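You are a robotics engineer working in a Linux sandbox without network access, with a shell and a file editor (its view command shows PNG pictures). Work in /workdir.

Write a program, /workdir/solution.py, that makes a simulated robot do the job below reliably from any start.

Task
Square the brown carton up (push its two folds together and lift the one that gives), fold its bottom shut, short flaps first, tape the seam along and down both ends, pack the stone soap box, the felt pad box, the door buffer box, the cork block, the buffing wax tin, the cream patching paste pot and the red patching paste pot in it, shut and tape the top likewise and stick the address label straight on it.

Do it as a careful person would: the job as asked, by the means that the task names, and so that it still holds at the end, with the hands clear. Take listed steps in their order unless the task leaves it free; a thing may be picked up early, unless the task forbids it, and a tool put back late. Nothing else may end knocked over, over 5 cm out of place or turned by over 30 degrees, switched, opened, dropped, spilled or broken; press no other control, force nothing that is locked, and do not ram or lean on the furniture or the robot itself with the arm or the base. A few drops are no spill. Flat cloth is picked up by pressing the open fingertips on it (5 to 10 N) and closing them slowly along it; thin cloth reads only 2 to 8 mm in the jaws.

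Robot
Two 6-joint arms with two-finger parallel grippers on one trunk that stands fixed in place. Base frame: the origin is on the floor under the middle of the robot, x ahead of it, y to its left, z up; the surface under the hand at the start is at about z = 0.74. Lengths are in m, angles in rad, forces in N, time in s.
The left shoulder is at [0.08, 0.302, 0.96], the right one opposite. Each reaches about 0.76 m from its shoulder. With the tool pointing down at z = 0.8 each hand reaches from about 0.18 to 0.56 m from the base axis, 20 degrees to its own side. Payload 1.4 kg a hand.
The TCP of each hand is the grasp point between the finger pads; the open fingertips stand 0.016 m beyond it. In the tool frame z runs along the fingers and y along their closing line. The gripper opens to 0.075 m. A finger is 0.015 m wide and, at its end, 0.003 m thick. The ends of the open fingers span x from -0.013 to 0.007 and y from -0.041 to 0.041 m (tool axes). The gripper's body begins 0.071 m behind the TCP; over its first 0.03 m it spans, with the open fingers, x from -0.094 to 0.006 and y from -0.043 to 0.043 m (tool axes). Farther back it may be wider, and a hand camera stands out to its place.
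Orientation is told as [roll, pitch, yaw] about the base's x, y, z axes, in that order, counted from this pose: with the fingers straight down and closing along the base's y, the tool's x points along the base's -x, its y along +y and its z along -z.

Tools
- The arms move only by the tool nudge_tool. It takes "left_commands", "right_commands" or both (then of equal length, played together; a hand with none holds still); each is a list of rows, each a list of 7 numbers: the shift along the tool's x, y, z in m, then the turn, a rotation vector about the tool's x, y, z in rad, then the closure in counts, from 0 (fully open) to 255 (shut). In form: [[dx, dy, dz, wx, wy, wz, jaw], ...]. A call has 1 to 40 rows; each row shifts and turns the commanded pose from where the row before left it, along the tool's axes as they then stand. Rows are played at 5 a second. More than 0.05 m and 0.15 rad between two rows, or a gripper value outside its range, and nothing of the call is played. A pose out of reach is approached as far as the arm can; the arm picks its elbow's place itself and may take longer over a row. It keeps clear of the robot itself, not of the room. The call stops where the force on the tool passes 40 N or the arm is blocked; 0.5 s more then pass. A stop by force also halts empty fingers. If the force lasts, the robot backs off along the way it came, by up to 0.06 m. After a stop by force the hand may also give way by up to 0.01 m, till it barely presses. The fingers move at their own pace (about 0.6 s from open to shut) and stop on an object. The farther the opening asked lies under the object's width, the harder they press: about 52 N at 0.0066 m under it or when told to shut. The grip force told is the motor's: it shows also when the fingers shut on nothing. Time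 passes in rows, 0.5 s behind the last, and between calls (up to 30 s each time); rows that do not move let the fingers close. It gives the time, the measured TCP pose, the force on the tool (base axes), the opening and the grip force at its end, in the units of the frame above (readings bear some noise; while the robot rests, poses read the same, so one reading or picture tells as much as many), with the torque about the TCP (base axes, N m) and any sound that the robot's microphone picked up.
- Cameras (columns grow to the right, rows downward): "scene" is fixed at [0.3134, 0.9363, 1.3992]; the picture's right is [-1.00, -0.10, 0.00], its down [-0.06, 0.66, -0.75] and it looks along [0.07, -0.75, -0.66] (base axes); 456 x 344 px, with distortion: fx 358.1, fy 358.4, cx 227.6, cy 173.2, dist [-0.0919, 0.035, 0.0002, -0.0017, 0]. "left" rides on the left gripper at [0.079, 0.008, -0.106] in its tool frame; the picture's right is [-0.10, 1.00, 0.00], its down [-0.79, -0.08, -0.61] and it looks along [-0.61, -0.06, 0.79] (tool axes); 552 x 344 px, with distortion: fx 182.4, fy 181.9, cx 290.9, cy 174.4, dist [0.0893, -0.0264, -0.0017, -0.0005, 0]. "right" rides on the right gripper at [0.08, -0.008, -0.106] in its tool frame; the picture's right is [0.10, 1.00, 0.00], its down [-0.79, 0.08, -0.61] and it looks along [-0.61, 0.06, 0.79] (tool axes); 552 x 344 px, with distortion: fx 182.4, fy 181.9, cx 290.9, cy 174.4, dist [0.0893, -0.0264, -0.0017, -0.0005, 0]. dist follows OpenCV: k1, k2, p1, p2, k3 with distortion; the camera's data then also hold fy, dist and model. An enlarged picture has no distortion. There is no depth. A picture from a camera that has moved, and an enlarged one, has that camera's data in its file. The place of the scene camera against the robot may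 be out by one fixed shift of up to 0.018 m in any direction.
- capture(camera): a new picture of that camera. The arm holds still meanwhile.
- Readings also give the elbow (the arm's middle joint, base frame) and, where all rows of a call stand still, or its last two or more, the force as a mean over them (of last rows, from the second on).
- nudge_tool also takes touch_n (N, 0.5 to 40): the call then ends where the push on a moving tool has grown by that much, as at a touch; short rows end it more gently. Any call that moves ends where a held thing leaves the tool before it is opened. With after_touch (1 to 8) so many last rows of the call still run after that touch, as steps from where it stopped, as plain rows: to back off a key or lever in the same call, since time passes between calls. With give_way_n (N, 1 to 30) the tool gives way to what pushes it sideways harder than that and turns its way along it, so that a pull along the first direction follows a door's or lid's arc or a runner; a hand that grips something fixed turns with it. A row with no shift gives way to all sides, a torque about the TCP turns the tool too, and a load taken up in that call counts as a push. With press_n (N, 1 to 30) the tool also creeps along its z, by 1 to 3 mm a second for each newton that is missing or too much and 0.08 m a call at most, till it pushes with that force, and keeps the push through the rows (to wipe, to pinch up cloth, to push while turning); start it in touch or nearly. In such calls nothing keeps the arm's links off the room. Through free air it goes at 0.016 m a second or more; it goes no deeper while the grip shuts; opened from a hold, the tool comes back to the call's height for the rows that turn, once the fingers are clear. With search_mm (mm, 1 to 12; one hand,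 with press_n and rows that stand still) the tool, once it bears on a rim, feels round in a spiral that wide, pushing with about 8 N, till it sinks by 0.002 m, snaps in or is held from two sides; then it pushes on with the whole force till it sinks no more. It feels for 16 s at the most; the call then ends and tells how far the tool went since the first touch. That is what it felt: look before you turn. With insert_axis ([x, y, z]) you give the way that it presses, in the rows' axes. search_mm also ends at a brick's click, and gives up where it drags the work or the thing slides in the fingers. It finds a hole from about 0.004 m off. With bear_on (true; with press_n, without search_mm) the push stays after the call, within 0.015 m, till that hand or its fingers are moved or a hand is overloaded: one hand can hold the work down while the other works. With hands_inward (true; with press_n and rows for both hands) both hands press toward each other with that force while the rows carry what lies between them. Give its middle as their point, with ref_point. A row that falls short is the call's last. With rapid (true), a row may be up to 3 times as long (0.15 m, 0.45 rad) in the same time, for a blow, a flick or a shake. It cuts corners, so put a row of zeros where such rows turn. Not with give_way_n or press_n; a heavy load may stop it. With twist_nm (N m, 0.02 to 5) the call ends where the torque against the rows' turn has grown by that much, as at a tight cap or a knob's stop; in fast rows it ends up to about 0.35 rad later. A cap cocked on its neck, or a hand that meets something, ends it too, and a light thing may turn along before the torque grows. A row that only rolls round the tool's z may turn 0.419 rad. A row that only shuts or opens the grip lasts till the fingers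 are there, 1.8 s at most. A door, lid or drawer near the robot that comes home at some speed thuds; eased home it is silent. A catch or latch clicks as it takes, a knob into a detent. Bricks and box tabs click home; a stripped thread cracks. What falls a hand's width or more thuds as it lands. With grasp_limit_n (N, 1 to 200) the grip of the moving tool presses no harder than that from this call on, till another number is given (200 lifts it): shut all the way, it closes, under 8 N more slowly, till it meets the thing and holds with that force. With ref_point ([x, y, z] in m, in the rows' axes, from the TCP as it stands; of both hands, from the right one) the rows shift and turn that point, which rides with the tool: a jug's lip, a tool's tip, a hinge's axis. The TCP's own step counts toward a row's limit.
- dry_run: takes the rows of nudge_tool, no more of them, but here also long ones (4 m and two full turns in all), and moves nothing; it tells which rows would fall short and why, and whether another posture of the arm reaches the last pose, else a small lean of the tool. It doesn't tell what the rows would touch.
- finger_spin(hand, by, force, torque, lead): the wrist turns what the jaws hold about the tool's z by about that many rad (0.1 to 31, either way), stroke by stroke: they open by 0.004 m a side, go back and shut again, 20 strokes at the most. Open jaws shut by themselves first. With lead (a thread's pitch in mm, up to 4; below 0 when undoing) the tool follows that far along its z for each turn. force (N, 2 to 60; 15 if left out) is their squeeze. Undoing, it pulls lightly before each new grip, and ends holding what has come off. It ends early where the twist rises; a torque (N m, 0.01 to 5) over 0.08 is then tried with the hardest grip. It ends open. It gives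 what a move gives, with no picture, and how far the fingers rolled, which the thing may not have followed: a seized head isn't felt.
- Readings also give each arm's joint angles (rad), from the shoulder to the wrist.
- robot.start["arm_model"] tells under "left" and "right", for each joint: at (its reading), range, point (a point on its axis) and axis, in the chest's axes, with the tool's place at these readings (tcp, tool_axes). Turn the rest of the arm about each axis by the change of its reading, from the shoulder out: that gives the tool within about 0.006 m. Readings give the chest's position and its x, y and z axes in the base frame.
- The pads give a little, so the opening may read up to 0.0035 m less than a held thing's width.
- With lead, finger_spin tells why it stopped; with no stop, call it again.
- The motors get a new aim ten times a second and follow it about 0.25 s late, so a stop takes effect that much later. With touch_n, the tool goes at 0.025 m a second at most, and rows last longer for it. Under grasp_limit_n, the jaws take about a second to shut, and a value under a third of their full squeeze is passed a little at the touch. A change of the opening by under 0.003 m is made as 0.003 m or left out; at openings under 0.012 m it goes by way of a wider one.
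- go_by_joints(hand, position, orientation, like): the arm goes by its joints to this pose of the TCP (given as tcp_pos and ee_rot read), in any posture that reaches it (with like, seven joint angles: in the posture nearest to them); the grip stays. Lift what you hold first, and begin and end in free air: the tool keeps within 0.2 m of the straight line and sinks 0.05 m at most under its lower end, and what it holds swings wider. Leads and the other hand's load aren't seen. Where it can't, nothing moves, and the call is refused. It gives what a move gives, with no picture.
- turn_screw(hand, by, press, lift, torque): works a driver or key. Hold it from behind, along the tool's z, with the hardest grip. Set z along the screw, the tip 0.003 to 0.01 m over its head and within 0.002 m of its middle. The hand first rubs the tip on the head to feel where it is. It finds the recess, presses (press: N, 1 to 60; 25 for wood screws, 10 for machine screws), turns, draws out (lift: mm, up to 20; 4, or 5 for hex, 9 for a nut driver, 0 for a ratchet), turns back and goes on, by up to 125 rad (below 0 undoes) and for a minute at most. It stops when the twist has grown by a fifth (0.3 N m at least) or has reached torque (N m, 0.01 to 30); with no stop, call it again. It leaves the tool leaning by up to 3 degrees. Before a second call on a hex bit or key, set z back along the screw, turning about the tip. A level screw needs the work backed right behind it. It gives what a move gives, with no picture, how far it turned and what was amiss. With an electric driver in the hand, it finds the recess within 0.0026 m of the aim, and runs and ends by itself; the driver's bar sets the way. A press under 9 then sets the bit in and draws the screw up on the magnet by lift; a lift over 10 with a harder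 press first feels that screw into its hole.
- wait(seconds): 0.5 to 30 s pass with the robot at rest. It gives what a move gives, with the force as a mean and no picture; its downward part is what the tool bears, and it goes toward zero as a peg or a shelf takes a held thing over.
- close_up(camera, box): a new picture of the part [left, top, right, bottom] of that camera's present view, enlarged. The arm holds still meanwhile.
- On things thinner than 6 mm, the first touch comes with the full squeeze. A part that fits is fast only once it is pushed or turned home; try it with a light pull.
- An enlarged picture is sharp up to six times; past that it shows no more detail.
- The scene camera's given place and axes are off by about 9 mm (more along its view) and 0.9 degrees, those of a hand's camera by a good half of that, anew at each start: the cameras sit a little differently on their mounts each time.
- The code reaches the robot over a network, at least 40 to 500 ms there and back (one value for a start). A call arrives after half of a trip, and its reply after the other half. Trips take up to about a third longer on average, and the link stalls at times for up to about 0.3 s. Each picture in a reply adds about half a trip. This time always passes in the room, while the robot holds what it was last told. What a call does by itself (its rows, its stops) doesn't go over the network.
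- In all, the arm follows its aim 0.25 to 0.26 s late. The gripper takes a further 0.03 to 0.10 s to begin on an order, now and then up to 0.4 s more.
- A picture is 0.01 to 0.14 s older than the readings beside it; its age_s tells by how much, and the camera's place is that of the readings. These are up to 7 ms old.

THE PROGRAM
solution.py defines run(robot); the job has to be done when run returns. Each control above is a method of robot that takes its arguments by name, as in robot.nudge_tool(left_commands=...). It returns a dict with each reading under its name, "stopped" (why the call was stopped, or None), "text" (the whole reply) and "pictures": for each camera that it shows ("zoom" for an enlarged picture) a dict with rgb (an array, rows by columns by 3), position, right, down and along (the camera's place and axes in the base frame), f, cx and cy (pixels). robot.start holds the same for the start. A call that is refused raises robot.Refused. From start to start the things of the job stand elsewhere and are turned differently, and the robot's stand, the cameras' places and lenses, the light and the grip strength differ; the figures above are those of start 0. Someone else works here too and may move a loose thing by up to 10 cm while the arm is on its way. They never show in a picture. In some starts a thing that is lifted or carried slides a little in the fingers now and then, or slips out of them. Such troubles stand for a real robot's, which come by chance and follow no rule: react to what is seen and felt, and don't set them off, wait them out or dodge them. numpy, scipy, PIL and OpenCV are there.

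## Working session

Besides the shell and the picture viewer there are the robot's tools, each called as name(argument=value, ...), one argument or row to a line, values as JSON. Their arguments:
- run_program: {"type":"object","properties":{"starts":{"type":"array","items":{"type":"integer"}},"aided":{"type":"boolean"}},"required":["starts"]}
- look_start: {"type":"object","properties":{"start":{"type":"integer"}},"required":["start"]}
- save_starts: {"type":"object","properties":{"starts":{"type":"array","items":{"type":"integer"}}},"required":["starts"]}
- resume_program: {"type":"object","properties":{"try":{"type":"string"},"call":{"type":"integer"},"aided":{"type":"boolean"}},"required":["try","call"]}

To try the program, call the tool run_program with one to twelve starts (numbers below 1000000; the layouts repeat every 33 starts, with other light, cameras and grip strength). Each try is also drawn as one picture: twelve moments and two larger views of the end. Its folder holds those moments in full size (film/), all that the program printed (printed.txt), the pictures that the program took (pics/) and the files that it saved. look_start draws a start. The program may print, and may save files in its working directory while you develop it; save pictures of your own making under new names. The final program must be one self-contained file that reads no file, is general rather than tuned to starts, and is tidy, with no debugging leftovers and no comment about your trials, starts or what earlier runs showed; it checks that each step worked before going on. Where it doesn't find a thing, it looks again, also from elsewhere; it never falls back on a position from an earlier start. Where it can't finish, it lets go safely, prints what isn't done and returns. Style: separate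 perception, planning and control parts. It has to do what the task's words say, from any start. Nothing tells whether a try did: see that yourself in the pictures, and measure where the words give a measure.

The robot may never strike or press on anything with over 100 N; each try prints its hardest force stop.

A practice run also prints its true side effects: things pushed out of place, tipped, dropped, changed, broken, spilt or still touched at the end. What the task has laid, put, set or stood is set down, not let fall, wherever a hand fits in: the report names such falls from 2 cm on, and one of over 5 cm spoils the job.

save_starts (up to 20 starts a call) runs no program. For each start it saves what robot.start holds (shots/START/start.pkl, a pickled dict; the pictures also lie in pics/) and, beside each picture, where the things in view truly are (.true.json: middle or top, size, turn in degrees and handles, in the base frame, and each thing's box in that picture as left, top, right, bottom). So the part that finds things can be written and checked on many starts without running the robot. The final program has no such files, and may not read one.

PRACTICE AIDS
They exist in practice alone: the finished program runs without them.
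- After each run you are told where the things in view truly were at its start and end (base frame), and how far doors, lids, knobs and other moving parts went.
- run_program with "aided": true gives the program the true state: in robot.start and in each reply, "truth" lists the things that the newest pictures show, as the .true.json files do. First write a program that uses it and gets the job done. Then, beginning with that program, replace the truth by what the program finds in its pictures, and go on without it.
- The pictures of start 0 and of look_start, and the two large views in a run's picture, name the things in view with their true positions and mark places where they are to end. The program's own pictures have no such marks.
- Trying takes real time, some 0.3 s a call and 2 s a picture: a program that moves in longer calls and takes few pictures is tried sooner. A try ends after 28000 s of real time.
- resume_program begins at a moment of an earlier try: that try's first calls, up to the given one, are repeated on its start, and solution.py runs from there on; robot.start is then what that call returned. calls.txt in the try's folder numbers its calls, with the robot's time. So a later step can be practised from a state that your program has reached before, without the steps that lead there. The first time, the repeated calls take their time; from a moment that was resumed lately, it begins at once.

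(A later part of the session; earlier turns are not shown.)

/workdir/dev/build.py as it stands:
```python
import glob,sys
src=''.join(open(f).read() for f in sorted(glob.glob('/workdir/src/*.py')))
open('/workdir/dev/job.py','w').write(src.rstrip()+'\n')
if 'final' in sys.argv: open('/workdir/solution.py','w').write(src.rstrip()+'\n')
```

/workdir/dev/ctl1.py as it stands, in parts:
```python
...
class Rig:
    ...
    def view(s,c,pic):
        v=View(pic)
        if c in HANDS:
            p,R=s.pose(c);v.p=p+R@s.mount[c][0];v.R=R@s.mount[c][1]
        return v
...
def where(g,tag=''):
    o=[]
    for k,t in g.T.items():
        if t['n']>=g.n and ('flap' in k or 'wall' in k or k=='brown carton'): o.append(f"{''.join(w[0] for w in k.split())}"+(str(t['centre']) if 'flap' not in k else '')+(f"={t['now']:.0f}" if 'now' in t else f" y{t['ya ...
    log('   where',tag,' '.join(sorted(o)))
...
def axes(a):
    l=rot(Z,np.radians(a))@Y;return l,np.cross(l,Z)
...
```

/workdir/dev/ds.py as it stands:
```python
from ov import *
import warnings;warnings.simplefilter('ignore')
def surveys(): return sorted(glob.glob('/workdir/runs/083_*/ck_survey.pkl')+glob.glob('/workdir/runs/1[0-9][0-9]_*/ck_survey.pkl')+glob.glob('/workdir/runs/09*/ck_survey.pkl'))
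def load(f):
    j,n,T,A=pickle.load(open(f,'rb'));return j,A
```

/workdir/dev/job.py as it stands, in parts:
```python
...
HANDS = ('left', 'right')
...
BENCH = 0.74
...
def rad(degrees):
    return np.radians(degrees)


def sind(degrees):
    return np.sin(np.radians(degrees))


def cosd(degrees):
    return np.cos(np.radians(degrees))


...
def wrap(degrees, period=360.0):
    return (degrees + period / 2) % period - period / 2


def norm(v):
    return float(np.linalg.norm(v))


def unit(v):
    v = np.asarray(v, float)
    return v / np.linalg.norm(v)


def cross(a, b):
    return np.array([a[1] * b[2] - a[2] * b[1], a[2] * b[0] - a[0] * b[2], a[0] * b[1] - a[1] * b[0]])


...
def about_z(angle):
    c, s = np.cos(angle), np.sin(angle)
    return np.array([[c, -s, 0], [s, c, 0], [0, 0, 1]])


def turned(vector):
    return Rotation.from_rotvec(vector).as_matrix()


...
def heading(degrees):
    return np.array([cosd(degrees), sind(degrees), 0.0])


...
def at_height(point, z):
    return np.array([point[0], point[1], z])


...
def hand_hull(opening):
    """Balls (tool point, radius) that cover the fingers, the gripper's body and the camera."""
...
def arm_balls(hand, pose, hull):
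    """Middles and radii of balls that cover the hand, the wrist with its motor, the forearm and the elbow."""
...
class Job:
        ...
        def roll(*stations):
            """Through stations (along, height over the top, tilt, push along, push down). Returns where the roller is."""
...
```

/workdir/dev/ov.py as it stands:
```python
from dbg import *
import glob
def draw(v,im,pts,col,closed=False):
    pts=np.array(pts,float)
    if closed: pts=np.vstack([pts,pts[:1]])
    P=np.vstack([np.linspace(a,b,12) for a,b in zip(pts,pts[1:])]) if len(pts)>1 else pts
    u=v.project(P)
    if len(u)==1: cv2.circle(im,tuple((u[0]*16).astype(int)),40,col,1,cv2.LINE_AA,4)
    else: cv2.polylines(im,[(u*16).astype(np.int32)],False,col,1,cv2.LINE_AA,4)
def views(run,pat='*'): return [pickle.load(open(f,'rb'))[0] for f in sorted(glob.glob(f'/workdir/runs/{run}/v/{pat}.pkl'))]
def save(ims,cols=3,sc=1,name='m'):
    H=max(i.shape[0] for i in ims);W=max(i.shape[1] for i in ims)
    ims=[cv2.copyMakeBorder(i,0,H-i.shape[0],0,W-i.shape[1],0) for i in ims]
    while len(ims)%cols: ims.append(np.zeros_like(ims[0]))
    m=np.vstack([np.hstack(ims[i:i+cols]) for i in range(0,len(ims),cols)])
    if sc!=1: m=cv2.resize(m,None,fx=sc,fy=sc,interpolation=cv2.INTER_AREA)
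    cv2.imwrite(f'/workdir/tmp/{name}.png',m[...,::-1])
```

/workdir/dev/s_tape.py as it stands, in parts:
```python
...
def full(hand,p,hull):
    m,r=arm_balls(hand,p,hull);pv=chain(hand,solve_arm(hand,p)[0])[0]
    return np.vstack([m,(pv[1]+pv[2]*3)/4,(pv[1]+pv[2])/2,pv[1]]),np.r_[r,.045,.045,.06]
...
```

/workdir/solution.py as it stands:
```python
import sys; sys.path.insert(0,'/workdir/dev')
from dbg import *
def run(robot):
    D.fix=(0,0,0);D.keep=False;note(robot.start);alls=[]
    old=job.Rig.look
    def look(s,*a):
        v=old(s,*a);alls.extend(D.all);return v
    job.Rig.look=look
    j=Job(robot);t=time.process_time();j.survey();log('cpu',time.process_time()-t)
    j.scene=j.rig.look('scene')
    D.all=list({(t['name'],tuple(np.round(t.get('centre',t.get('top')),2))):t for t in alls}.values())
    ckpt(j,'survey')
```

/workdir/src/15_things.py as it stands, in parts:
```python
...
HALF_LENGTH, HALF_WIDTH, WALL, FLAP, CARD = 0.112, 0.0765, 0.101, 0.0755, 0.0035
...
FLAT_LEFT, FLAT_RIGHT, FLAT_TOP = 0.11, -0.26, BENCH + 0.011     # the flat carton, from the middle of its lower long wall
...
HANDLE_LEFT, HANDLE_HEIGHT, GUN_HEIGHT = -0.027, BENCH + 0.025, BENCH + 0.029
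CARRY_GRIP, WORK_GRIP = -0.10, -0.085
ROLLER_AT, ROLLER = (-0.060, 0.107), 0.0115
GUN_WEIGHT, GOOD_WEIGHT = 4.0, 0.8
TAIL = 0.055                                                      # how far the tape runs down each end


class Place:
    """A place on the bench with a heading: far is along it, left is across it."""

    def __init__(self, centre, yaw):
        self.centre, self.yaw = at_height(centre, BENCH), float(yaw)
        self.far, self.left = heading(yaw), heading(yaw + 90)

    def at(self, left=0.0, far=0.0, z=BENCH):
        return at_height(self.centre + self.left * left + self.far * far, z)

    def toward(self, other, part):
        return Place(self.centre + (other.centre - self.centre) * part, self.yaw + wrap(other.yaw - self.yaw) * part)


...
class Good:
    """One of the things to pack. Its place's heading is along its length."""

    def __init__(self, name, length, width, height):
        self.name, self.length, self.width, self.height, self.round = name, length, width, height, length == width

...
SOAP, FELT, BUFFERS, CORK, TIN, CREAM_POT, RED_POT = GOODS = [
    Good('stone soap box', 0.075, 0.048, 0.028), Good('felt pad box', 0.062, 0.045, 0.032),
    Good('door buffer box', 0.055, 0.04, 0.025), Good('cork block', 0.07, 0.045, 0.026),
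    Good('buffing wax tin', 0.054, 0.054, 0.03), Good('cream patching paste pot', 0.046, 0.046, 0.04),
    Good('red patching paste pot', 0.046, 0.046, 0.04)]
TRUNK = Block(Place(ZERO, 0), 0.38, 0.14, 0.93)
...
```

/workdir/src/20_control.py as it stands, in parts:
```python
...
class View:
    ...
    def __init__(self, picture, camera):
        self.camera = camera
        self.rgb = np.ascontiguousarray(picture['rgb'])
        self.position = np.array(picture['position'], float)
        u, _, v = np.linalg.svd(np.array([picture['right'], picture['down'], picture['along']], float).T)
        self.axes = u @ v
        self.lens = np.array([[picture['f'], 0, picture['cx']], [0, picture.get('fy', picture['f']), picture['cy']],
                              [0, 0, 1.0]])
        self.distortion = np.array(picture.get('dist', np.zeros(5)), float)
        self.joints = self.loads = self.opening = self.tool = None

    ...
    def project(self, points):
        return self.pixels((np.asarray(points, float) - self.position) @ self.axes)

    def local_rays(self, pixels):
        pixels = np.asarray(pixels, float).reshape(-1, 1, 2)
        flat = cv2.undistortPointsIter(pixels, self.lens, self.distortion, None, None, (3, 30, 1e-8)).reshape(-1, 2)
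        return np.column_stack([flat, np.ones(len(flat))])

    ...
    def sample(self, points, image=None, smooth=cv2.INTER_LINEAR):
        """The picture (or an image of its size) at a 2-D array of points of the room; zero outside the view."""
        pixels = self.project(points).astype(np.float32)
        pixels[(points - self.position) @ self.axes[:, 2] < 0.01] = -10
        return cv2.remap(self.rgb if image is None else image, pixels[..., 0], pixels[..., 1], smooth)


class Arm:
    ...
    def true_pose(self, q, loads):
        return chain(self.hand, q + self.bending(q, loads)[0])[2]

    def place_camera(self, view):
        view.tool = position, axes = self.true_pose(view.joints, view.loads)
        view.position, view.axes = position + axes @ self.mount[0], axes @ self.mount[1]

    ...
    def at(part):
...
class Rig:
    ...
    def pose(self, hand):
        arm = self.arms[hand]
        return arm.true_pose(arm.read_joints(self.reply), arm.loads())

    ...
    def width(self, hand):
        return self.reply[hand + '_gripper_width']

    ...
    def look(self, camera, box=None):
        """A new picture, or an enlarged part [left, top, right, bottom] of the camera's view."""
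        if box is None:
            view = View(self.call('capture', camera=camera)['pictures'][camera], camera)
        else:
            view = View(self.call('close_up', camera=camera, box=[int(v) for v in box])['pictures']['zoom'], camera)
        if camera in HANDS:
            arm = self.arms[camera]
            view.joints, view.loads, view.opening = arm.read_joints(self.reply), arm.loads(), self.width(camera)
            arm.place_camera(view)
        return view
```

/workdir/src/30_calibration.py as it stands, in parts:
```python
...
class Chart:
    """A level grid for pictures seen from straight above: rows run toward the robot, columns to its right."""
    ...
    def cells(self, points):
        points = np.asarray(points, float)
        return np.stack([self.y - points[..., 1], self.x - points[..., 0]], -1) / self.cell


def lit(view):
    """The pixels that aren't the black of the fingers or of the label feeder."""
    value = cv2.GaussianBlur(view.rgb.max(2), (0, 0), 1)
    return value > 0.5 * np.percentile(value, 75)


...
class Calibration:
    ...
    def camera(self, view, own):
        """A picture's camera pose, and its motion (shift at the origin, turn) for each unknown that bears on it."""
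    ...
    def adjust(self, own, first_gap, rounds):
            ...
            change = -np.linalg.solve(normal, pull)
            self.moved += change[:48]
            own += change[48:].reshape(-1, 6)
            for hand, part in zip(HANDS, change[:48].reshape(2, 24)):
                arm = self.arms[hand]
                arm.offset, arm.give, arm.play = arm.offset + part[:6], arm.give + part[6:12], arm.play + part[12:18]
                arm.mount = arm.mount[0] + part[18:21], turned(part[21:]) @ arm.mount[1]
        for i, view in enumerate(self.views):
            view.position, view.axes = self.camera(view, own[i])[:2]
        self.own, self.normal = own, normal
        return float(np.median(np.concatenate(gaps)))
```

```bash
cd /workdir && cat > src/40_eyes.py <<'E'
# How colours stand against the bench's: logs of (brightness, red over green, green over blue), and their spreads.
COLOURS = {
    'bench': ((0, 0, 0), (0.2, 0.035, 0.07)),
    'card': ((-0.15, 0.1, 0.17), (0.35, 0.04, 0.08)),
    'orange': ((-0.2, 0.4, 0.5), (0.4, 0.13, 0.25)),
    'blue': ((-0.2, -0.75, -0.6), (0.35, 0.25, 0.15)),
    'green': ((-0.3, -0.55, 0.4), (0.35, 0.18, 0.25)),
    'white': ((0.25, -0.16, -0.24), (0.25, 0.035, 0.05)),
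    'cork': ((-0.3, 0.02, -0.08), (0.2, 0.06, 0.08)),
    'yellow': ((0.1, 0.03, 0.7), (0.3, 0.07, 0.25)),
    'cream': ((0.25, -0.13, -0.13), (0.25, 0.035, 0.06)),
    'red': ((-0.8, 0.8, -0.05), (0.4, 0.25, 0.15)),
    'black': ((-1.3, -0.2, -0.3), (0.35, 0.12, 0.15)),
}
DIRECTIONS = 8
PLAIN_EDGE = 0.12        # what an edge's strength is taken for where it can't be seen


def tones(view, blur):
    return np.log(cv2.GaussianBlur(view.rgb.astype(np.float32), (0, 0), blur) + 10)


class Sight:
    """A hand picture made ready for matching: its edges by direction, its colours, and what the robot hides of it."""

    def __init__(self, view, bench_tone):
        self.view, self.bench_tone = view, bench_tone
        dark = cv2.dilate((~lit(view)).astype(np.uint8), np.ones((7, 7), np.uint8))
        hull = hand_hull(view.opening)[1:]
        own = self.shadow_of(view.tool[0] + hull[:, :3] @ view.tool[1].T, hull[:, 3] + 0.004)
        self.clear = 1 - (own & dark | self.shadow_of(*view.other_arm))
        self.clear[[0, -1]], self.clear[:, [0, -1]] = 0, 0
        tone = tones(view, 0.7)
        across, down = (cv2.Sobel(tone, cv2.CV_32F, *order, scale=1 / 8) for order in ((1, 0), (0, 1)))
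        xx, xy, yy = (across * across).mean(2), (across * down).mean(2), (down * down).mean(2)
        steep = [np.sqrt(np.maximum(xx * sind(way) ** 2 - 2 * xy * sind(way) * cosd(way) + yy * cosd(way) ** 2, 0))
                 for way in np.arange(DIRECTIONS) * 180 / DIRECTIONS]
        strengths = [np.maximum(steep[i] - steep[i - DIRECTIONS // 2], 0) for i in range(DIRECTIONS)]
        self.edges = np.vstack([255 * np.where(self.clear, strength / (strength + 0.03), PLAIN_EDGE)
                                for strength in strengths]).astype(np.uint8)
        self.likenesses = {}

    def shadow_of(self, middles, radii):
        """The pixels that these balls cover."""
        rows, columns = self.view.rgb.shape[:2]
        grid = np.stack(np.meshgrid(np.arange(2, columns, 4), np.arange(2, rows, 4)), -1)
        rays = self.view.local_rays(grid) @ self.view.axes.T
        offsets = middles - self.view.position
        along = rays @ offsets.T / np.linalg.norm(rays, axis=1)[:, None]
        covered = ((along > 0) & ((offsets ** 2).sum(1) - along ** 2 < radii ** 2)).any(1)
        return cv2.resize(covered.reshape(grid.shape[:2]).astype(np.uint8), (columns, rows), interpolation=cv2.INTER_NEAREST)

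    def colours(self, blur=1.0):
        red, green, blue = cv2.split(tones(self.view, blur) - self.bench_tone)
        return np.dstack([green, red - green, green - blue])

    def likeness(self, colour):
        """For each pixel, from 0 to 255, how like this colour it is."""
        if colour not in self.likenesses:
            middle, spread = np.float32(COLOURS[colour])
            off = (((self.colours(2.5 if colour == 'cork' else 1.0) - middle) / spread) ** 2).sum(2)
            self.likenesses[colour] = (255 * self.clear / (1 + (off / 4) ** 2)).astype(np.uint8)
        return self.likenesses[colour]

    def sharpness(self, points):
        """Pixels per millimetre on a level face at these points; zero where they are hidden or seen too flatly."""
        rays = points - self.view.position
        steepness = -rays[..., 2] / np.linalg.norm(rays, axis=-1)
        scale = self.view.lens[0, 0] / 1000 / np.maximum(rays @ self.view.axes[:, 2], 0.05)
        return self.view.sample(points, self.clear) * np.where(steepness > 0.4, scale * steepness, 0)


class Shape:
    """A thing's faces and edges in its own axes (far, left, z), as points to look for in pictures."""

    def __init__(self, spacing):
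        self.spacing = spacing
        self.triangles, self.edges, self.patches, self.around = [], [], {}, []

    def edge(self, a, b):
        count = max(1, round(norm(b - a) / self.spacing))
        self.edges += [(a + (b - a) * (i + 0.5) / count, unit(b - a)) for i in range(count)]

    def face(self, corners, colour=None, edges=None):
        """A flat convex face. Its edges are numbered by their first corners; all show unless some are given."""
        corners = np.asarray(corners, float)
        middle, following = corners.mean(0), np.roll(corners, -1, 0)
        self.triangles += [(corners[0], a, b) for a, b in zip(corners[1:-1], corners[2:])]
        for i in range(len(corners)) if edges is None else edges:
            self.edge(corners[i], following[i])
        if colour:
            rim = np.vstack([corners, (corners + following) / 2])[::1 + len(corners) // 8]
            self.patches.setdefault(colour, []).extend([*(middle + 0.8 * (rim - middle)), *(middle + 0.45 * (rim - middle))[::2]])
        return self

    def prism(self, outline, low, high, colour, margin=0.007):
        """An upright solid on an outline of (far, left) corners, with nothing of its colour for a margin round it."""
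        foot, top = (np.column_stack([outline, np.full(len(outline), z)]) for z in (low, high))
        boxy = len(outline) == 4
        self.face(top, colour)
        for i in range(len(outline)):
            self.face([foot[i - 1], foot[i], top[i], top[i - 1]], edges=(0, 1) if boxy else (0,))
            outward = unit(top[i - 1] + top[i] - 2 * top.mean(0)) * margin
            self.around += [(colour, level[i - 1] + (level[i] - level[i - 1]) * part + outward)
                            for level in (foot, top) for part in ((0.15, 0.5, 0.85) if boxy else (0.5,))]
        return self

    def first_hits(self, eye, points):
        """How far toward each point, as a part of the way, the line of sight first meets the thing."""
        a, b, c = np.array(self.triangles).transpose(1, 0, 2) - eye
        rays, normals = points - eye, np.cross(b - a, c - a)
        sides = np.sign([rays @ np.cross(p, q).T for p, q in ((a, b), (b, c), (c, a))])
        parts = (a * normals).sum(1) / (rays @ normals.T + 1e-15)
        return np.where((np.abs(sides.sum(0)) == 3) & (parts > 0), parts, np.inf).min(1)

    def seen_from(self, eye):
        """What shows from there: points of edges with their directions, and (colour, points on it, points beside it)."""
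        def showing(points):
            return (1 - self.first_hits(eye, points)) * np.linalg.norm(points - eye, axis=1) < 0.002

        edges = np.array(self.edges)
        patches = []
        for colour, points in self.patches.items():
            points, beside = np.array(points), np.array([point for like, point in self.around if like == colour]).reshape(-1, 3)
            patches.append((colour, points[showing(points)], beside[np.isinf(self.first_hits(eye, beside))]))
        return edges[showing(edges[:, 0])], patches


def rectangle(far, left, half_far, half_left):
    return np.array([far, left]) + np.array([[1, 1], [-1, 1], [-1, -1], [1, -1]]) * [half_far, half_left]


def circle(radius):
    return np.array([heading(turn)[:2] for turn in range(0, 360, 18)]) * radius * 1.008


def good_shape(good):
    outline = circle(good.width / 2) if good.round else rectangle(0, 0, good.length / 2, good.width / 2)
    return Shape(0.008).prism(outline, BENCH, BENCH + good.height, good.colour)


def gun_shape():
    shape = Shape(0.014).prism(circle(ROLL), BENCH + 0.005, ROLL_TOP, 'orange')
    shape.patches['orange'] = [at_height(point, ROLL_TOP) for point in circle((ROLL + HUB) / 2)]
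    shape.face([at_height(point, ROLL_TOP + 0.002) for point in circle(HUB)], 'red')
    return shape.prism(rectangle(-0.126, HANDLE_LEFT, 0.064, 0.0115), HANDLE_HEIGHT - 0.008, HANDLE_HEIGHT + 0.017, 'red', 0.009)


def label_shape(z):
    return Shape(0.012).prism(rectangle(0, 0, LABEL_LENGTH / 2, LABEL_WIDTH / 2), z - 0.0002, z, 'white')


def flat_shape():
    outline = rectangle(0, (FLAT_LEFT + FLAT_RIGHT) / 2, WALL / 2 + FLAP, (FLAT_LEFT - FLAT_RIGHT) / 2)
    return Shape(0.02).prism(outline, BENCH + 0.003, BENCH + 0.007, 'card', 0.012)


class Match:
    """How well a shape fits some pictures, at places near a first guess."""

    def __init__(self, shape, sights, place):
        self.place = place
        self.radius = max(np.hypot(point[0], point[1]) for point, _ in shape.edges)
        self.parts = []
        for sight in sights:
            eye = about_z(-rad(place.yaw)) @ (sight.view.position - at_height(place.centre, 0))
            self.parts.append((sight, *shape.seen_from(eye)))

    def scores(self, shifts, yaw, blur):
        """For each shift: the strength of its edges, the fit of its colours, and the part of its edges in view."""
        turn, total = about_z(rad(yaw)).T, np.zeros((3, len(shifts)))
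        for sight, edges, patches in self.parts:
            view, (rows, columns) = sight.view, sight.clear.shape
            middles = (at_height(self.place.centre, 0) + shifts - view.position) @ view.axes

            def sampled(image, points, layers=0):
                pixels = np.clip(view.pixels(middles[:, None] + points @ turn @ view.axes), 0, [columns - 1, rows - 1])
                pixels[..., 1] += layers * rows
                return cv2.remap(image, pixels.astype(np.float32), None, cv2.INTER_LINEAR).mean(1) if len(points) else 0

            ends = [view.pixels(middles.mean(0) + (edges[:, 0] + edges[:, 1] * step) @ turn @ view.axes) for step in (0, 0.002)]
            ways = np.round(np.arctan2(*(ends[1] - ends[0]).T[::-1]) / np.pi * DIRECTIONS) % DIRECTIONS
            total[0] += sampled(blur(sight), edges[:, 0], ways) / 255
            for colour, on, beside in patches:
                total[1] += (sampled(sight.likeness(colour), on) - sampled(sight.likeness(colour), beside)) / 255 / len(patches)
            total[2] += sampled(sight.clear, edges[:, 0])
        return total / len(self.parts)

    def best(self, reach, swing, step):
        """The best place within reach and swing (degrees), tried in steps of that length."""
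        grid = np.arange(-np.ceil(reach / step), np.ceil(reach / step) + 1) * step
        shifts = np.array([(x, y, 0) for x in grid for y in grid if np.hypot(x, y) <= reach + step])
        count = int(np.ceil(rad(swing) * self.radius / step))
        yaws = self.place.yaw + np.linspace(-swing, swing, 2 * count + 1)
        blurred = {}

        def blur(sight):
            if sight not in blurred:
                pixels = step * sight.view.lens[0, 0] / norm(sight.view.position - self.place.centre)
                blurred[sight] = cv2.GaussianBlur(sight.edges, (0, 0), max(0.8, 0.45 * pixels))
            return blurred[sight]

        scores = np.array([self.scores(shifts, yaw, blur) for yaw in yaws])
        i, k = np.unravel_index(np.argmax(scores[:, 0] + 0.5 * scores[:, 1]), (len(yaws), len(shifts)))
        return Found(Place(self.place.centre + shifts[k], yaws[i]), *scores[i, :, k])


class Found:
    """Where a shape fits best, and how well, counting only what is in view."""

    def __init__(self, place, edges, colours, in_view):
        self.place, self.in_view = place, in_view
        self.edges = (edges - PLAIN_EDGE * (1 - in_view)) / max(in_view, 0.3)
        self.colours = colours / max(in_view, 0.3)
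        self.score = self.edges + 0.5 * self.colours


def fit(shape, sights, place, reach, swing):
    """Coarse to fine, the best place of a shape within reach and swing (degrees) of a guess."""
    step = min(reach / 4, 0.006)
    while True:
        match = Match(shape, sights, place)
        found = match.best(reach, swing, step)
        if step < 0.0008:
            return found
        place, reach, swing, step = found.place, 1.5 * step, min(swing, np.degrees(2 * step / match.radius)), step / 2.5


def clearest(sights, point, count):
    """The pictures that show the surroundings of a point best."""
    points = point + np.array([[heading(turn) * 0.035 for turn in range(0, 360, 45)]])
    sharpness = [sight.sharpness(points).mean() * (sight.sharpness(points) > 0).mean() ** 2 for sight in sights]
    return [sights[i] for i in np.argsort(sharpness)[::-1][:count] if sharpness[i] > 0.25 * max(sharpness)]


def colour_chart(sights, colour, chart, z):
    """How like a colour each cell of the chart is at that height, and whether it was seen at all."""
    points = chart.points(z)
    total, weights = np.zeros((2, *chart.shape))
    for sight in sights:
        weight = sight.sharpness(points)
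        total += weight * sight.view.sample(points, sight.likeness(colour)) / 255
        weights += weight
    return total / np.maximum(weights, 1e-3), weights > 0


def blobs(sights, colour, chart, z, radius, count):
    """The middles of the patches of about that radius that stand out most in a colour."""
    likeness = colour_chart(sights, colour, chart, z)[0]
    standing_out = np.subtract(*(cv2.GaussianBlur(likeness, (0, 0), size * radius / chart.cell) for size in (0.55, 1.3)))
    size = 2 * int(radius / chart.cell) + 1
    rows, columns = np.nonzero((standing_out == cv2.dilate(standing_out, np.ones((size, size)))) & (standing_out > 0.02))
    best = np.argsort(-standing_out[rows, columns])[:count]
    return chart.place(columns[best], rows[best], z)


class Eyes:
    def __init__(self, rig):
        self.rig = rig


E
python3 - <<'E'
p='/workdir/src/15_things.py';s=open(p).read()
s=s.replace("ROLLER_AT, ROLLER = (-0.060, 0.107), 0.0115\n","ROLLER_AT, ROLLER = (-0.060, 0.107), 0.0115\nROLL, HUB, ROLL_TOP = 0.054, 0.036, BENCH + 0.053\n")
s=s.replace("\n\nclass Place:","\n# The label on its feeder, whose middle lies beyond the label's.\nLABEL_LENGTH, LABEL_WIDTH, FEEDER_TOP, FEEDER_BEYOND = 0.114, 0.076, BENCH + 0.075, 0.0265\n\n\nclass Place:",1)
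s=s.replace("""    def __init__(self, name, length, width, height):
        self.name, self.length, self.width, self.height, self.round = name, length, width, height, length == width""","""    def __init__(self, name, colour, length, width, height):
        self.name, self.colour, self.round = name, colour, length == width
        self.length, self.width, self.height = length, width, height""")
for n,c in(('stone soap box','blue'),('felt pad box','green'),('door buffer box','white'),('cork block','cork'),('buffing wax tin','yellow'),('cream patching paste pot','cream'),('red patching paste pot','red')):
    s=s.replace(f"Good('{n}', ",f"Good('{n}', '{c}', ")
open(p,'w').write(s)
p='/workdir/src/20_control.py';s=open(p).read()
s=s.replace("self.joints = self.loads = self.opening = self.tool = None","self.joints = self.loads = self.opening = self.tool = self.other_arm = None")
s=s.replace("""            arm.place_camera(view)
        return view""","""            other = HANDS[camera == 'left']
            view.other_arm = arm_balls(other, self.pose(other), hand_hull(self.width(other)))
            arm.place_camera(view)
        return view""")
open(p,'w').write(s)
p='/workdir/src/30_calibration.py';s=open(p).read()
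s=s.replace("        self.own, self.normal = own, normal\n","")
s=s.replace("            view.position, view.axes = self.camera(view, own[i])[:2]\n","""            view.position, view.axes = self.camera(view, own[i])[:2]
            shift, turn = self.arms[view.camera].mount
            view.tool = view.position - view.axes @ turn.T @ shift, view.axes @ turn.T
""")
open(p,'w').write(s)
E
python3 dev/build.py; cd dev; cat >> ds.py <<'E'
def bench_tones(V):
    P=Chart((.3,.62),(-.55,.55),.006).points(BENCH);o={}
    for h in HANDS:
        o[h]=np.median(np.vstack([v.sample(P,tones(v,1))[(v.sample(P,lit(v).astype(np.uint8))>0)&(np.linalg.norm(P-v.position,axis=2)<2*(v.position[2]-BENCH))] for v in V if v.camera==h]),0).astype(np.float32)
    return o
def sights_of(j):
    V=j.eyes.overview
    for i,v in enumerate(V):
        if getattr(v,'other_arm',None) is None:
            o=V[i^1];s,t=j.rig.arms[v.camera].mount;v.tool=v.position-v.axes@t.T@s,v.axes@t.T
            v.other_arm=arm_balls(o.camera,j.rig.arms[o.camera].true_pose(o.joints,[]),hand_hull(.075))
    T=bench_tones(V);return [Sight(v,T[v.camera]) for v in V]
def tplace(t): return Place(t['centre'],t['yaw']+90*(t['size'][0]<t['size'][1]))
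def rigid(a,b):
    a,b=np.array(a)[:,:2],np.array(b)[:,:2];ca,cb=a.mean(0),b.mean(0);H=(a-ca).T@(b-cb);th=np.arctan2(H[0,1]-H[1,0],H[0,0]+H[1,1])
    return lambda p:Place(about_z(th)@(p.centre-[*ca,0])+[*cb,0],p.yaw+np.degrees(th))
def overlay(shape,s,place,im=None):
    v=s.view;im=v.rgb.copy() if im is None else im;R=about_z(rad(place.yaw));o=at_height(place.centre,0)
    e,pt=shape.seen_from(R.T@(v.position-o))
    for p,d in e: draw(v,im,[o+R@(p-d*shape.spacing*.25),o+R@(p+d*shape.spacing*.25)],(0,255,255))
    return im
def crop(im,v,p,half,size=220):
    u=v.project(p);r=half*v.lens[0,0]/max((p-v.position)@v.axes[:,2],.05);k=size/2/r
    return cv2.warpAffine(im,np.array([[k,0,size/2-k*u[0]],[0,k,size/2-k*u[1]]]),(size,size),flags=cv2.INTER_LINEAR)
E
cat > t.py <<'E'
from ds import *
ST={k:[] for k in COLOURS};AL={}
ch=Chart((.2,.85),(-.65,.7),.004)
for f in surveys():
    j,A=load(f);t0=time.time();S=sights_of(j);T={t['name']:t for t in A};a=[];b=[];t1=time.time()
    for g in (SOAP,FELT,TIN):
        p=blobs(S,g.colour,ch,BENCH+g.height,g.width/2,1)[0];r=fit(good_shape(g),clearest(S,p,5),Place(p,0),.012,0 if g.round else 90)
        a.append(T[g.name]['centre']);b.append(r.place.centre)
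    p=blobs(S,'red',Chart((.2,.85),(-.65,-.05),.004),ROLL_TOP,HUB,1)[0];r=fit(gun_shape(),clearest(S,p,5),Place(p,0),.012,30)
    tg=tplace(T['red tape gun']);tg=Place(tg.at(.008,.033),tg.yaw);a.append(tg.centre);b.append(r.place.centre)
    p=blobs(S,'white',Chart((.2,.75),(-.65,-.3),.004),FEEDER_TOP,.045,1)[0];r2=fit(label_shape(FEEDER_TOP),clearest(S,p,5),Place(p,0),.02,60)
    a.append(T['address label']['centre']);b.append(r2.place.centre)
    M=rigid(a,b);print(f[14:25],'t %.1f %.1f'%(t1-t0,time.time()-t1),[round(norm(M(Place(x,0)).centre-y)*1e3,1) for x,y in zip(a,b)],'gun yaw %.1f'%(r.place.yaw-M(tg).yaw),'lab %.1f'%wrap(r2.place.yaw-M(tplace(T['address label'])).yaw,180),fmt(M(Place([.45,0],0))))
    P={g.name:M(tplace(T[g.name])) for g in GOODS[:5]};pots=[M(tplace(t)) for t in A if 'pot' in t['name']]
    red=colour_chart(S,'red',ch,.78)[0];pots.sort(key=lambda p:red[tuple(ch.cells(p.centre).round().astype(int)[::-1])])
    P[CREAM_POT.name],P[RED_POT.name]=pots[0],pots[-1];P['gun']=M(tg);P['label']=M(tplace(T['address label']));t=T['brown carton'];P['flat']=M(Place(t['centre'],t['yaw']+90));AL[f]=P
    for shape,pl in [(good_shape(g),P[g.name]) for g in GOODS]+[(gun_shape(),P['gun']),(flat_shape(),P['flat'])]:
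        for col,pts in shape.patches.items():
            W=(at_height(pl.centre,0)+np.array(pts)@about_z(rad(pl.yaw)).T)[None]
            for s in clearest(S,W[0].mean(0),5):
                m=s.sharpness(W)[0]>0;ST[col+''].append(s.view.sample(W,s.colours(2.5 if col=='cork' else 1))[0][m])
pickle.dump(AL,open('aligned.pkl','wb'))
for k,v in ST.items():
    if v: print(k,*[np.percentile(np.vstack(v)[:,i],[5,20,50,80,95]).round(2) for i in range(3)])
E
python3 t.py
```

```text
083_start33 t 1.2 2.3 [25.1, 17.2, 17.7, 91.5, 86.5] gun yaw 8.3 lab -28.6 (381,19,-8.0)
083_start34 t 1.2 2.3 [19.3, 29.4, 6.6, 102.9, 93.0] gun yaw 11.0 lab -52.8 (398,3,-10.9)
083_start35 t 1.1 2.3 [30.0, 13.4, 32.7, 87.4, 98.5] gun yaw 7.4 lab -19.1 (405,20,-8.7)
083_start36 t 1.1 2.3 [19.4, 20.2, 18.1, 26.9, 82.8] gun yaw 0.8 lab 54.6 (454,-26,-1.5)
083_start37 t 1.1 2.5 [36.1, 3.2, 39.1, 120.6, 129.0] gun yaw 11.3 lab 27.3 (376,27,-9.7)
083_start38 t 1.1 2.4 [22.3, 19.2, 38.9, 106.7, 110.6] gun yaw 9.0 lab 23.0 (394,30,-8.7)
083_start39 t 1.1 2.3 [1.9, 0.5, 0.4, 1.0, 2.1] gun yaw -0.1 lab 0.1 (446,-0,0.2)
083_start40 t 1.0 2.3 [60.3, 17.8, 58.5, 109.5, 178.4] gun yaw -11.0 lab -64.3 (519,-25,13.7)
083_start41 t 1.0 2.2 [30.9, 24.4, 35.8, 104.9, 112.2] gun yaw 9.5 lab 37.5 (387,28,-8.5)
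083_start42 t 1.0 2.1 [15.1, 28.0, 7.7, 96.8, 84.3] gun yaw 9.8 lab 45.4 (427,5,-8.9)
083_start43 t 1.0 2.3 [48.9, 53.3, 63.9, 89.9, 223.9] gun yaw -6.5 lab -0.2 (500,-34,8.9)
card [-0.32 -0.19 -0.08  0.05  0.26] [-0.12 -0.01  0.03  0.06  0.08] [-0.16  0.    0.05  0.07  0.11]
orange [-1.33 -0.79 -0.15  0.14  0.25] [-0.1  -0.06  0.02  0.36  1.03] [-0.19 -0.1  -0.03  0.43  0.57]
blue [-0.58 -0.2  -0.04  0.12  0.24] [-0.72 -0.57 -0.2  -0.03  0.02] [-0.61 -0.52 -0.28 -0.02  0.04]
green [-0.69 -0.25 -0.08  0.09  0.22] [-0.62 -0.55 -0.39 -0.08 -0.02] [-0.2  -0.07  0.05  0.3   0.37]
white [-0.37 -0.05  0.11  0.34  0.45] [-0.2  -0.17 -0.1  -0.04 -0.  ] [-0.31 -0.27 -0.15 -0.05  0.  ]
cork [-0.6  -0.28 -0.08  0.07  0.18] [-0.1  -0.06 -0.02  0.02  0.06] [-0.19 -0.15 -0.1  -0.05 -0.01]
yellow [-0.55 -0.2   0.06  0.19  0.27] [-0.1  -0.06 -0.01  0.05  0.13] [-0.15 -0.05  0.24  0.56  0.69]
cream [-0.69 -0.18  0.14  0.3   0.41] [-0.17 -0.14 -0.09 -0.01  0.05] [-0.24 -0.2  -0.11  0.01  0.4 ]
red [-1.5  -0.9  -0.19  0.14  0.27] [-0.13 -0.08 -0.01  0.56  1.04] [-0.21 -0.14 -0.06  0.01  0.31]
```

```bash
cd /workdir/dev && python3 - <<'E'
s=open('t.py').read()
s=s.replace("    p=blobs(S,'white',Chart((.2,.75),(-.65,-.3),.004),FEEDER_TOP,.045,1)[0];r2=","    p=rigid(a,b)(Place(T['address label']['centre'],0)).at(0,0,.815);r2=")
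s=s.replace("(flat_shape(),P['flat'])]:","(flat_shape(),P['flat']),(label_shape(FEEDER_TOP),P['label'])]:")
s=s.replace("ST[col+''].append","ST.setdefault(col+str(len(shape.edges)),[]).append")
s=s.replace("[5,20,50,80,95]","[10,30,50,70,90]")
open('t_align.py','w').write(s)
E
python3 t_align.py
```

```text
083_start33 t 1.2 2.2 [1.4, 2.1, 0.5, 2.8, 2.1] gun yaw -0.1 lab -0.5 (438,-1,0.4)
083_start34 t 1.2 2.2 [1.4, 1.0, 0.6, 2.7, 1.9] gun yaw 0.1 lab -0.3 (459,-1,-0.0)
083_start35 t 1.2 2.1 [0.8, 0.9, 0.6, 1.6, 1.6] gun yaw 0.2 lab 0.3 (455,-9,-1.4)
083_start36 t 1.1 2.1 [0.5, 1.0, 1.4, 2.7, 1.4] gun yaw -0.1 lab 0.0 (459,-5,-0.6)
083_start37 t 1.1 2.3 [0.5, 0.3, 0.3, 2.5, 1.9] gun yaw 0.2 lab -0.1 (443,9,1.5)
083_start38 t 1.1 2.3 [5.0, 2.9, 2.1, 2.2, 1.9] gun yaw -0.4 lab -0.0 (453,4,0.8)
083_start39 t 1.1 2.1 [1.9, 0.6, 0.4, 0.9, 2.2] gun yaw -0.1 lab -0.1 (446,-0,0.2)
083_start40 t 1.1 2.2 [1.0, 1.7, 0.5, 3.0, 1.4] gun yaw 0.1 lab -0.0 (456,15,2.6)
083_start41 t 1.1 2.2 [0.2, 0.4, 0.6, 2.3, 1.6] gun yaw -0.0 lab -0.7 (447,7,1.1)
083_start42 t 1.1 2.3 [0.8, 1.4, 1.0, 2.3, 1.7] gun yaw -0.0 lab -0.3 (459,10,0.9)
083_start43 t 1.1 2.2 [0.6, 0.9, 2.1, 2.2, 1.8] gun yaw -0.0 lab -0.4 (438,18,2.4)
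blue76 [-0.22 -0.15 -0.1  -0.03  0.22] [-0.73 -0.68 -0.64 -0.56 -0.36] [-0.61 -0.58 -0.55 -0.51 -0.42]
green72 [-0.24 -0.17 -0.11 -0.03  0.16] [-0.61 -0.56 -0.53 -0.46 -0.33] [-0.06  0.19  0.27  0.31  0.36]
white60 [0.15 0.31 0.37 0.41 0.47] [-0.21 -0.19 -0.18 -0.16 -0.14] [-0.32 -0.3  -0.28 -0.26 -0.23]
cork72 [-0.29 -0.18 -0.09 -0.02  0.07] [-0.08 -0.05 -0.02 -0.    0.04] [-0.18 -0.15 -0.12 -0.09 -0.05]
yellow40 [-0.06  0.12  0.19  0.23  0.3 ] [-0.06 -0.04 -0.03 -0.    0.04] [0.29 0.46 0.52 0.55 0.59]
cream40 [0.19 0.3  0.37 0.41 0.46] [-0.19 -0.17 -0.16 -0.15 -0.13] [-0.27 -0.25 -0.22 -0.2  -0.18]
red40 [-0.8  -0.67 -0.58 -0.47 -0.21] [0.25 0.48 0.56 0.6  0.64] [-0.13 -0.05 -0.03 -0.01  0.02]
orange112 [-0.3  -0.23 -0.19 -0.13 -0.08] [0.2  0.23 0.25 0.27 0.29] [0.4  0.45 0.47 0.49 0.52]
red112 [-1.15 -1.04 -0.97 -0.91 -0.66] [0.68 0.96 1.02 1.05 1.1 ] [-0.21 -0.18 -0.17 -0.15 -0.11]
card128 [-0.23 -0.15 -0.1  -0.04  0.01] [0.01 0.03 0.04 0.05 0.07] [0.03 0.05 0.06 0.07 0.1 ]
white68 [0.21 0.34 0.42 0.48 0.55] [-0.25 -0.23 -0.22 -0.21 -0.19] [-0.37 -0.36 -0.34 -0.33 -0.31]
```

```bash
cd /workdir && python3 - <<'E'
import re
p='src/40_eyes.py';s=open(p).read()
i=s.index("COLOURS = {");k=s.index("DIRECTIONS = 8")
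s=s[:i]+"""COLOURS = {
    'bench': ((0, 0, 0), (0.2, 0.03, 0.05)),
    'card': ((-0.12, 0.055, 0.075), (0.25, 0.025, 0.035)),
    'orange': ((-0.2, 0.27, 0.48), (0.35, 0.08, 0.13)),
    'red': ((-0.97, 1.02, -0.16), (0.35, 0.2, 0.12)),
    'paper': ((0.4, -0.21, -0.33), (0.2, 0.04, 0.05)),
    'blue': ((-0.12, -0.62, -0.53), (0.35, 0.18, 0.12)),
    'green': ((-0.14, -0.51, 0.27), (0.35, 0.14, 0.17)),
    'white': ((0.33, -0.17, -0.27), (0.2, 0.035, 0.045)),
    'cork': ((-0.12, -0.01, -0.11), (0.2, 0.05, 0.06)),
    'yellow': ((0.16, -0.02, 0.52), (0.25, 0.06, 0.14)),
    'cream': ((0.34, -0.15, -0.21), (0.2, 0.035, 0.045)),
    'clay': ((-0.58, 0.56, -0.02), (0.3, 0.14, 0.1)),
}
"""+s[k:]
s=s.replace("""            self.likenesses[colour] = (255 * self.clear / (1 + (off / 4) ** 2)).astype(np.uint8)
""","""            likeness = self.clear / (1 + (off / 4) ** 2)
            if colour == 'cork':
                speckle = cv2.GaussianBlur(np.abs(tones(self.view, 0.6) - tones(self.view, 1.5))[..., 1], (0, 0), 2.5)
                likeness = likeness * np.clip((speckle - 0.012) / 0.02, 0, 1)
            self.likenesses[colour] = (255 * likeness).astype(np.uint8)
""")
s=s.replace("z - 0.0002, z, 'white')","z - 0.0002, z, 'paper')")
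s=s.replace('''class Eyes:''','''def bench_tone(views):
    """The bench's usual colour in these pictures of one camera, taken from its sides, where the carton isn't."""
    points = Chart((0.3, 0.7), (-0.55, 0.55), 0.006).points(BENCH)
    seen = [view.sample(points, tones(view, 1))[(view.sample(points, lit(view).astype(np.uint8)) > 0) & (np.abs(points[..., 1]) > 0.25) &
                                                (np.linalg.norm(points - view.position, axis=2) < 2 * (view.position[2] - BENCH))]
            for view in views]
    return np.median(np.vstack(seen), 0).astype(np.float32)


class Figure:
    """What is looked for: a shape, the colour, height and size of the patch that gives it away, and how it may be turned."""

    def __init__(self, shape, colour, z, radius, swing, reach=0.012):
        self.shape, self.colour, self.z, self.radius, self.swing, self.reach = shape, colour, z, radius, swing, reach

    def candidates(self, sights, chart, count=3, yaw=0.0):
        found = []
        for point in blobs(sights, self.colour, chart, self.z, self.radius, count):
            found.append(fit(self.shape, clearest(sights, point, 5), Place(point, yaw), self.reach, self.swing))
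        return sorted(found, key=lambda one: -one.score)


FIGURES = {good.name: Figure(good_shape(good), good.colour, BENCH + good.height, good.width / 2, 0 if good.round else 90)
           for good in GOODS}
FIGURES['gun'] = Figure(gun_shape(), 'red', ROLL_TOP, HUB, 45)
FIGURES['label'] = Figure(label_shape(FEEDER_TOP), 'paper', FEEDER_TOP, 0.04, 70, 0.024)
FIGURES['flat'] = Figure(flat_shape(), 'card', FLAT_TOP, 0.13, 45, 0.06)


class Eyes:''')
s=s.replace("outline = rectangle(0, (FLAT_LEFT + FLAT_RIGHT) / 2, WALL","outline = rectangle(0, 0, WALL")
open(p,'w').write(s)
p='src/15_things.py';s=open(p).read()
s=s.replace("'red patching paste pot', 'red'","'red patching paste pot', 'clay'")
open(p,'w').write(s)
p='dev/ds.py';s=open(p).read()
s=s.replace("T=bench_tones(V);","T={h:bench_tone([v for v in V if v.camera==h]) for h in HANDS};")
open(p,'w').write(s)
E
python3 dev/build.py; cd dev; cat > t_det.py <<'E'
from ds import *
AL=pickle.load(open('aligned.pkl','rb'));R={k:[] for k in FIGURES};ims=[]
for f in surveys():
    j,A=load(f);S=sights_of(j);P=AL[f];P['flat']=Place(P['flat'].at(-.075),P['flat'].yaw);o=f[18:25];t=time.time()
    for k,F in FIGURES.items():
        ch=Chart((.22,.82),(-.1,.66),.004) if k in [g.name for g in GOODS] else Chart((.22,.78),(-.65,-.05),.004) if k!='flat' else Chart((.1,.8),(-.4,.5),.006)
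        C=F.candidates(S,ch,1 if k=='flat' else 3);d=[norm(c.place.centre-P[k].centre) for c in C];i=int(np.argmin(d));c=C[i];e=c.place.centre-P[k].centre
        other=max([x.score for x,dd in zip(C,d) if dd>.02]+[0])
        R[k].append([e@P[k].far*1e3,e@P[k].left*1e3,wrap(c.place.yaw-P[k].yaw,180)*(F.swing>0),c.edges,c.colours,c.score,other,c.score-other])
        if d[i]>.005 or other>c.score-.1: o+=f' {k[:5]}:{d[i]*1e3:.0f}mm {c.score:.2f}/{other:.2f}'
    print(o,'%.0fs'%(time.time()-t))
for k,r in R.items():
    r=np.array(r);print('%-6s'%k[:6],'mean',r[:,:3].mean(0).round(1),'max',np.abs(r[:,:3]).max(0).round(1),'edges %.2f-%.2f col %.2f-%.2f score>%.2f other<%.2f gap %.2f'%(r[:,3].min(),r[:,3].max(),r[:,4].min(),r[:,4].max(),r[:,5].min(),r[:,6].max(),r[:,7].min()))
E
python3 t_det.py
```

```text
start33 flat:262mm 0.38/0.38 7s
start34 cork :7mm 0.51/0.32 flat:553mm 0.58/0.58 6s
start35 flat:538mm 0.62/0.62 6s
start36 flat:53mm 0.58/0.58 6s
start37 flat:257mm 0.50/0.50 6s
start38 flat:657mm 0.53/0.53 6s
start39 cream:126mm 0.60/0.60 flat:285mm 0.47/0.47 7s
start40 flat:209mm 0.45/0.45 7s
start41 cork :5mm 0.71/0.33 flat:203mm 0.55/0.55 7s
start42 7s
start43 cork :19mm 0.53/0.44 cream:82mm 0.57/0.57 flat:439mm 0.39/0.39 6s
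stone  mean [-0.1  0.1 -0.5] max [2.8 1.7 1.3] edges 0.54-0.72 col 0.72-0.92 score>0.96 other<0.42 gap 0.59
felt p mean [-0.3 -0.1 -0.2] max [2.2 1.9 1.1] edges 0.59-0.68 col 0.65-0.83 score>0.99 other<0.00 gap 0.99
door b mean [-0.2 -0.2 -0.4] max [1.8 2.4 1.5] edges 0.48-0.66 col 0.28-0.85 score>0.62 other<0.53 gap 0.29
cork b mean [-2.9 -1.5  9.2] max [16.7  9.5 87.4] edges 0.32-0.51 col 0.20-0.63 score>0.51 other<0.45 gap 0.08
buffin mean [-0.2  0.1  0. ] max [2.  1.1 0. ] edges 0.60-0.68 col 0.55-0.75 score>0.88 other<0.27 gap 0.66
cream  mean [9.2 0.7 0. ] max [103.8  81.9   0. ] edges 0.30-0.69 col 0.44-0.79 score>0.57 other<0.66 gap 0.00
red pa mean [ 0.6 -0.4  0. ] max [3.  2.3 0. ] edges 0.60-0.68 col 0.52-0.81 score>0.88 other<0.36 gap 0.54
gun    mean [ 1.7  0.9 -0.1] max [2.3 2.2 0.6] edges 0.69-0.74 col 0.82-0.98 score>1.10 other<0.28 gap 0.86
label  mean [-1.6 -0.7  0. ] max [2.4 1.9 0.7] edges 0.74-0.84 col 0.10-0.92 score>0.86 other<0.41 gap 0.63
flat   mean [-42.3  57.7   6.1] max [524.6 642.   55.4] edges 0.19-0.47 col 0.21-0.58 score>0.38 other<0.62 gap 0.00
```

```bash
cd /workdir/dev; cat > t.py <<'E'
from ds import *
AL=pickle.load(open('aligned.pkl','rb'));ims=[]
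for f in [surveys()[i] for i in(1,6,10)]:
    j,A=load(f);S=sights_of(j);P=AL[f];ch=Chart((.1,.85),(-.45,.7),.003)
    for col,z,k in(('card',FLAT_TOP,'flat'),('cream',.78,CREAM_POT.name),('cork',.766,CORK.name)):
        im=cv2.cvtColor((colour_chart(S,col,ch,z)[0]*255).astype(np.uint8),cv2.COLOR_GRAY2RGB);cv2.circle(im,tuple(ch.cells(P[k].centre).astype(int)),14,(255,0,0));ims.append(im)
    c=[crop(overlay(FIGURES[CORK.name].shape,s,P[CORK.name]),s.view,P[CORK.name].at(0,0,.755),.06,125) for s in (clearest(S,P[CORK.name].centre,5)*3)[:6]]
    ims.append(np.vstack([np.hstack(c[:3]),np.hstack(c[3:])]))
save(ims,4)
E
python3 t.py
```

```text
(no output)
```

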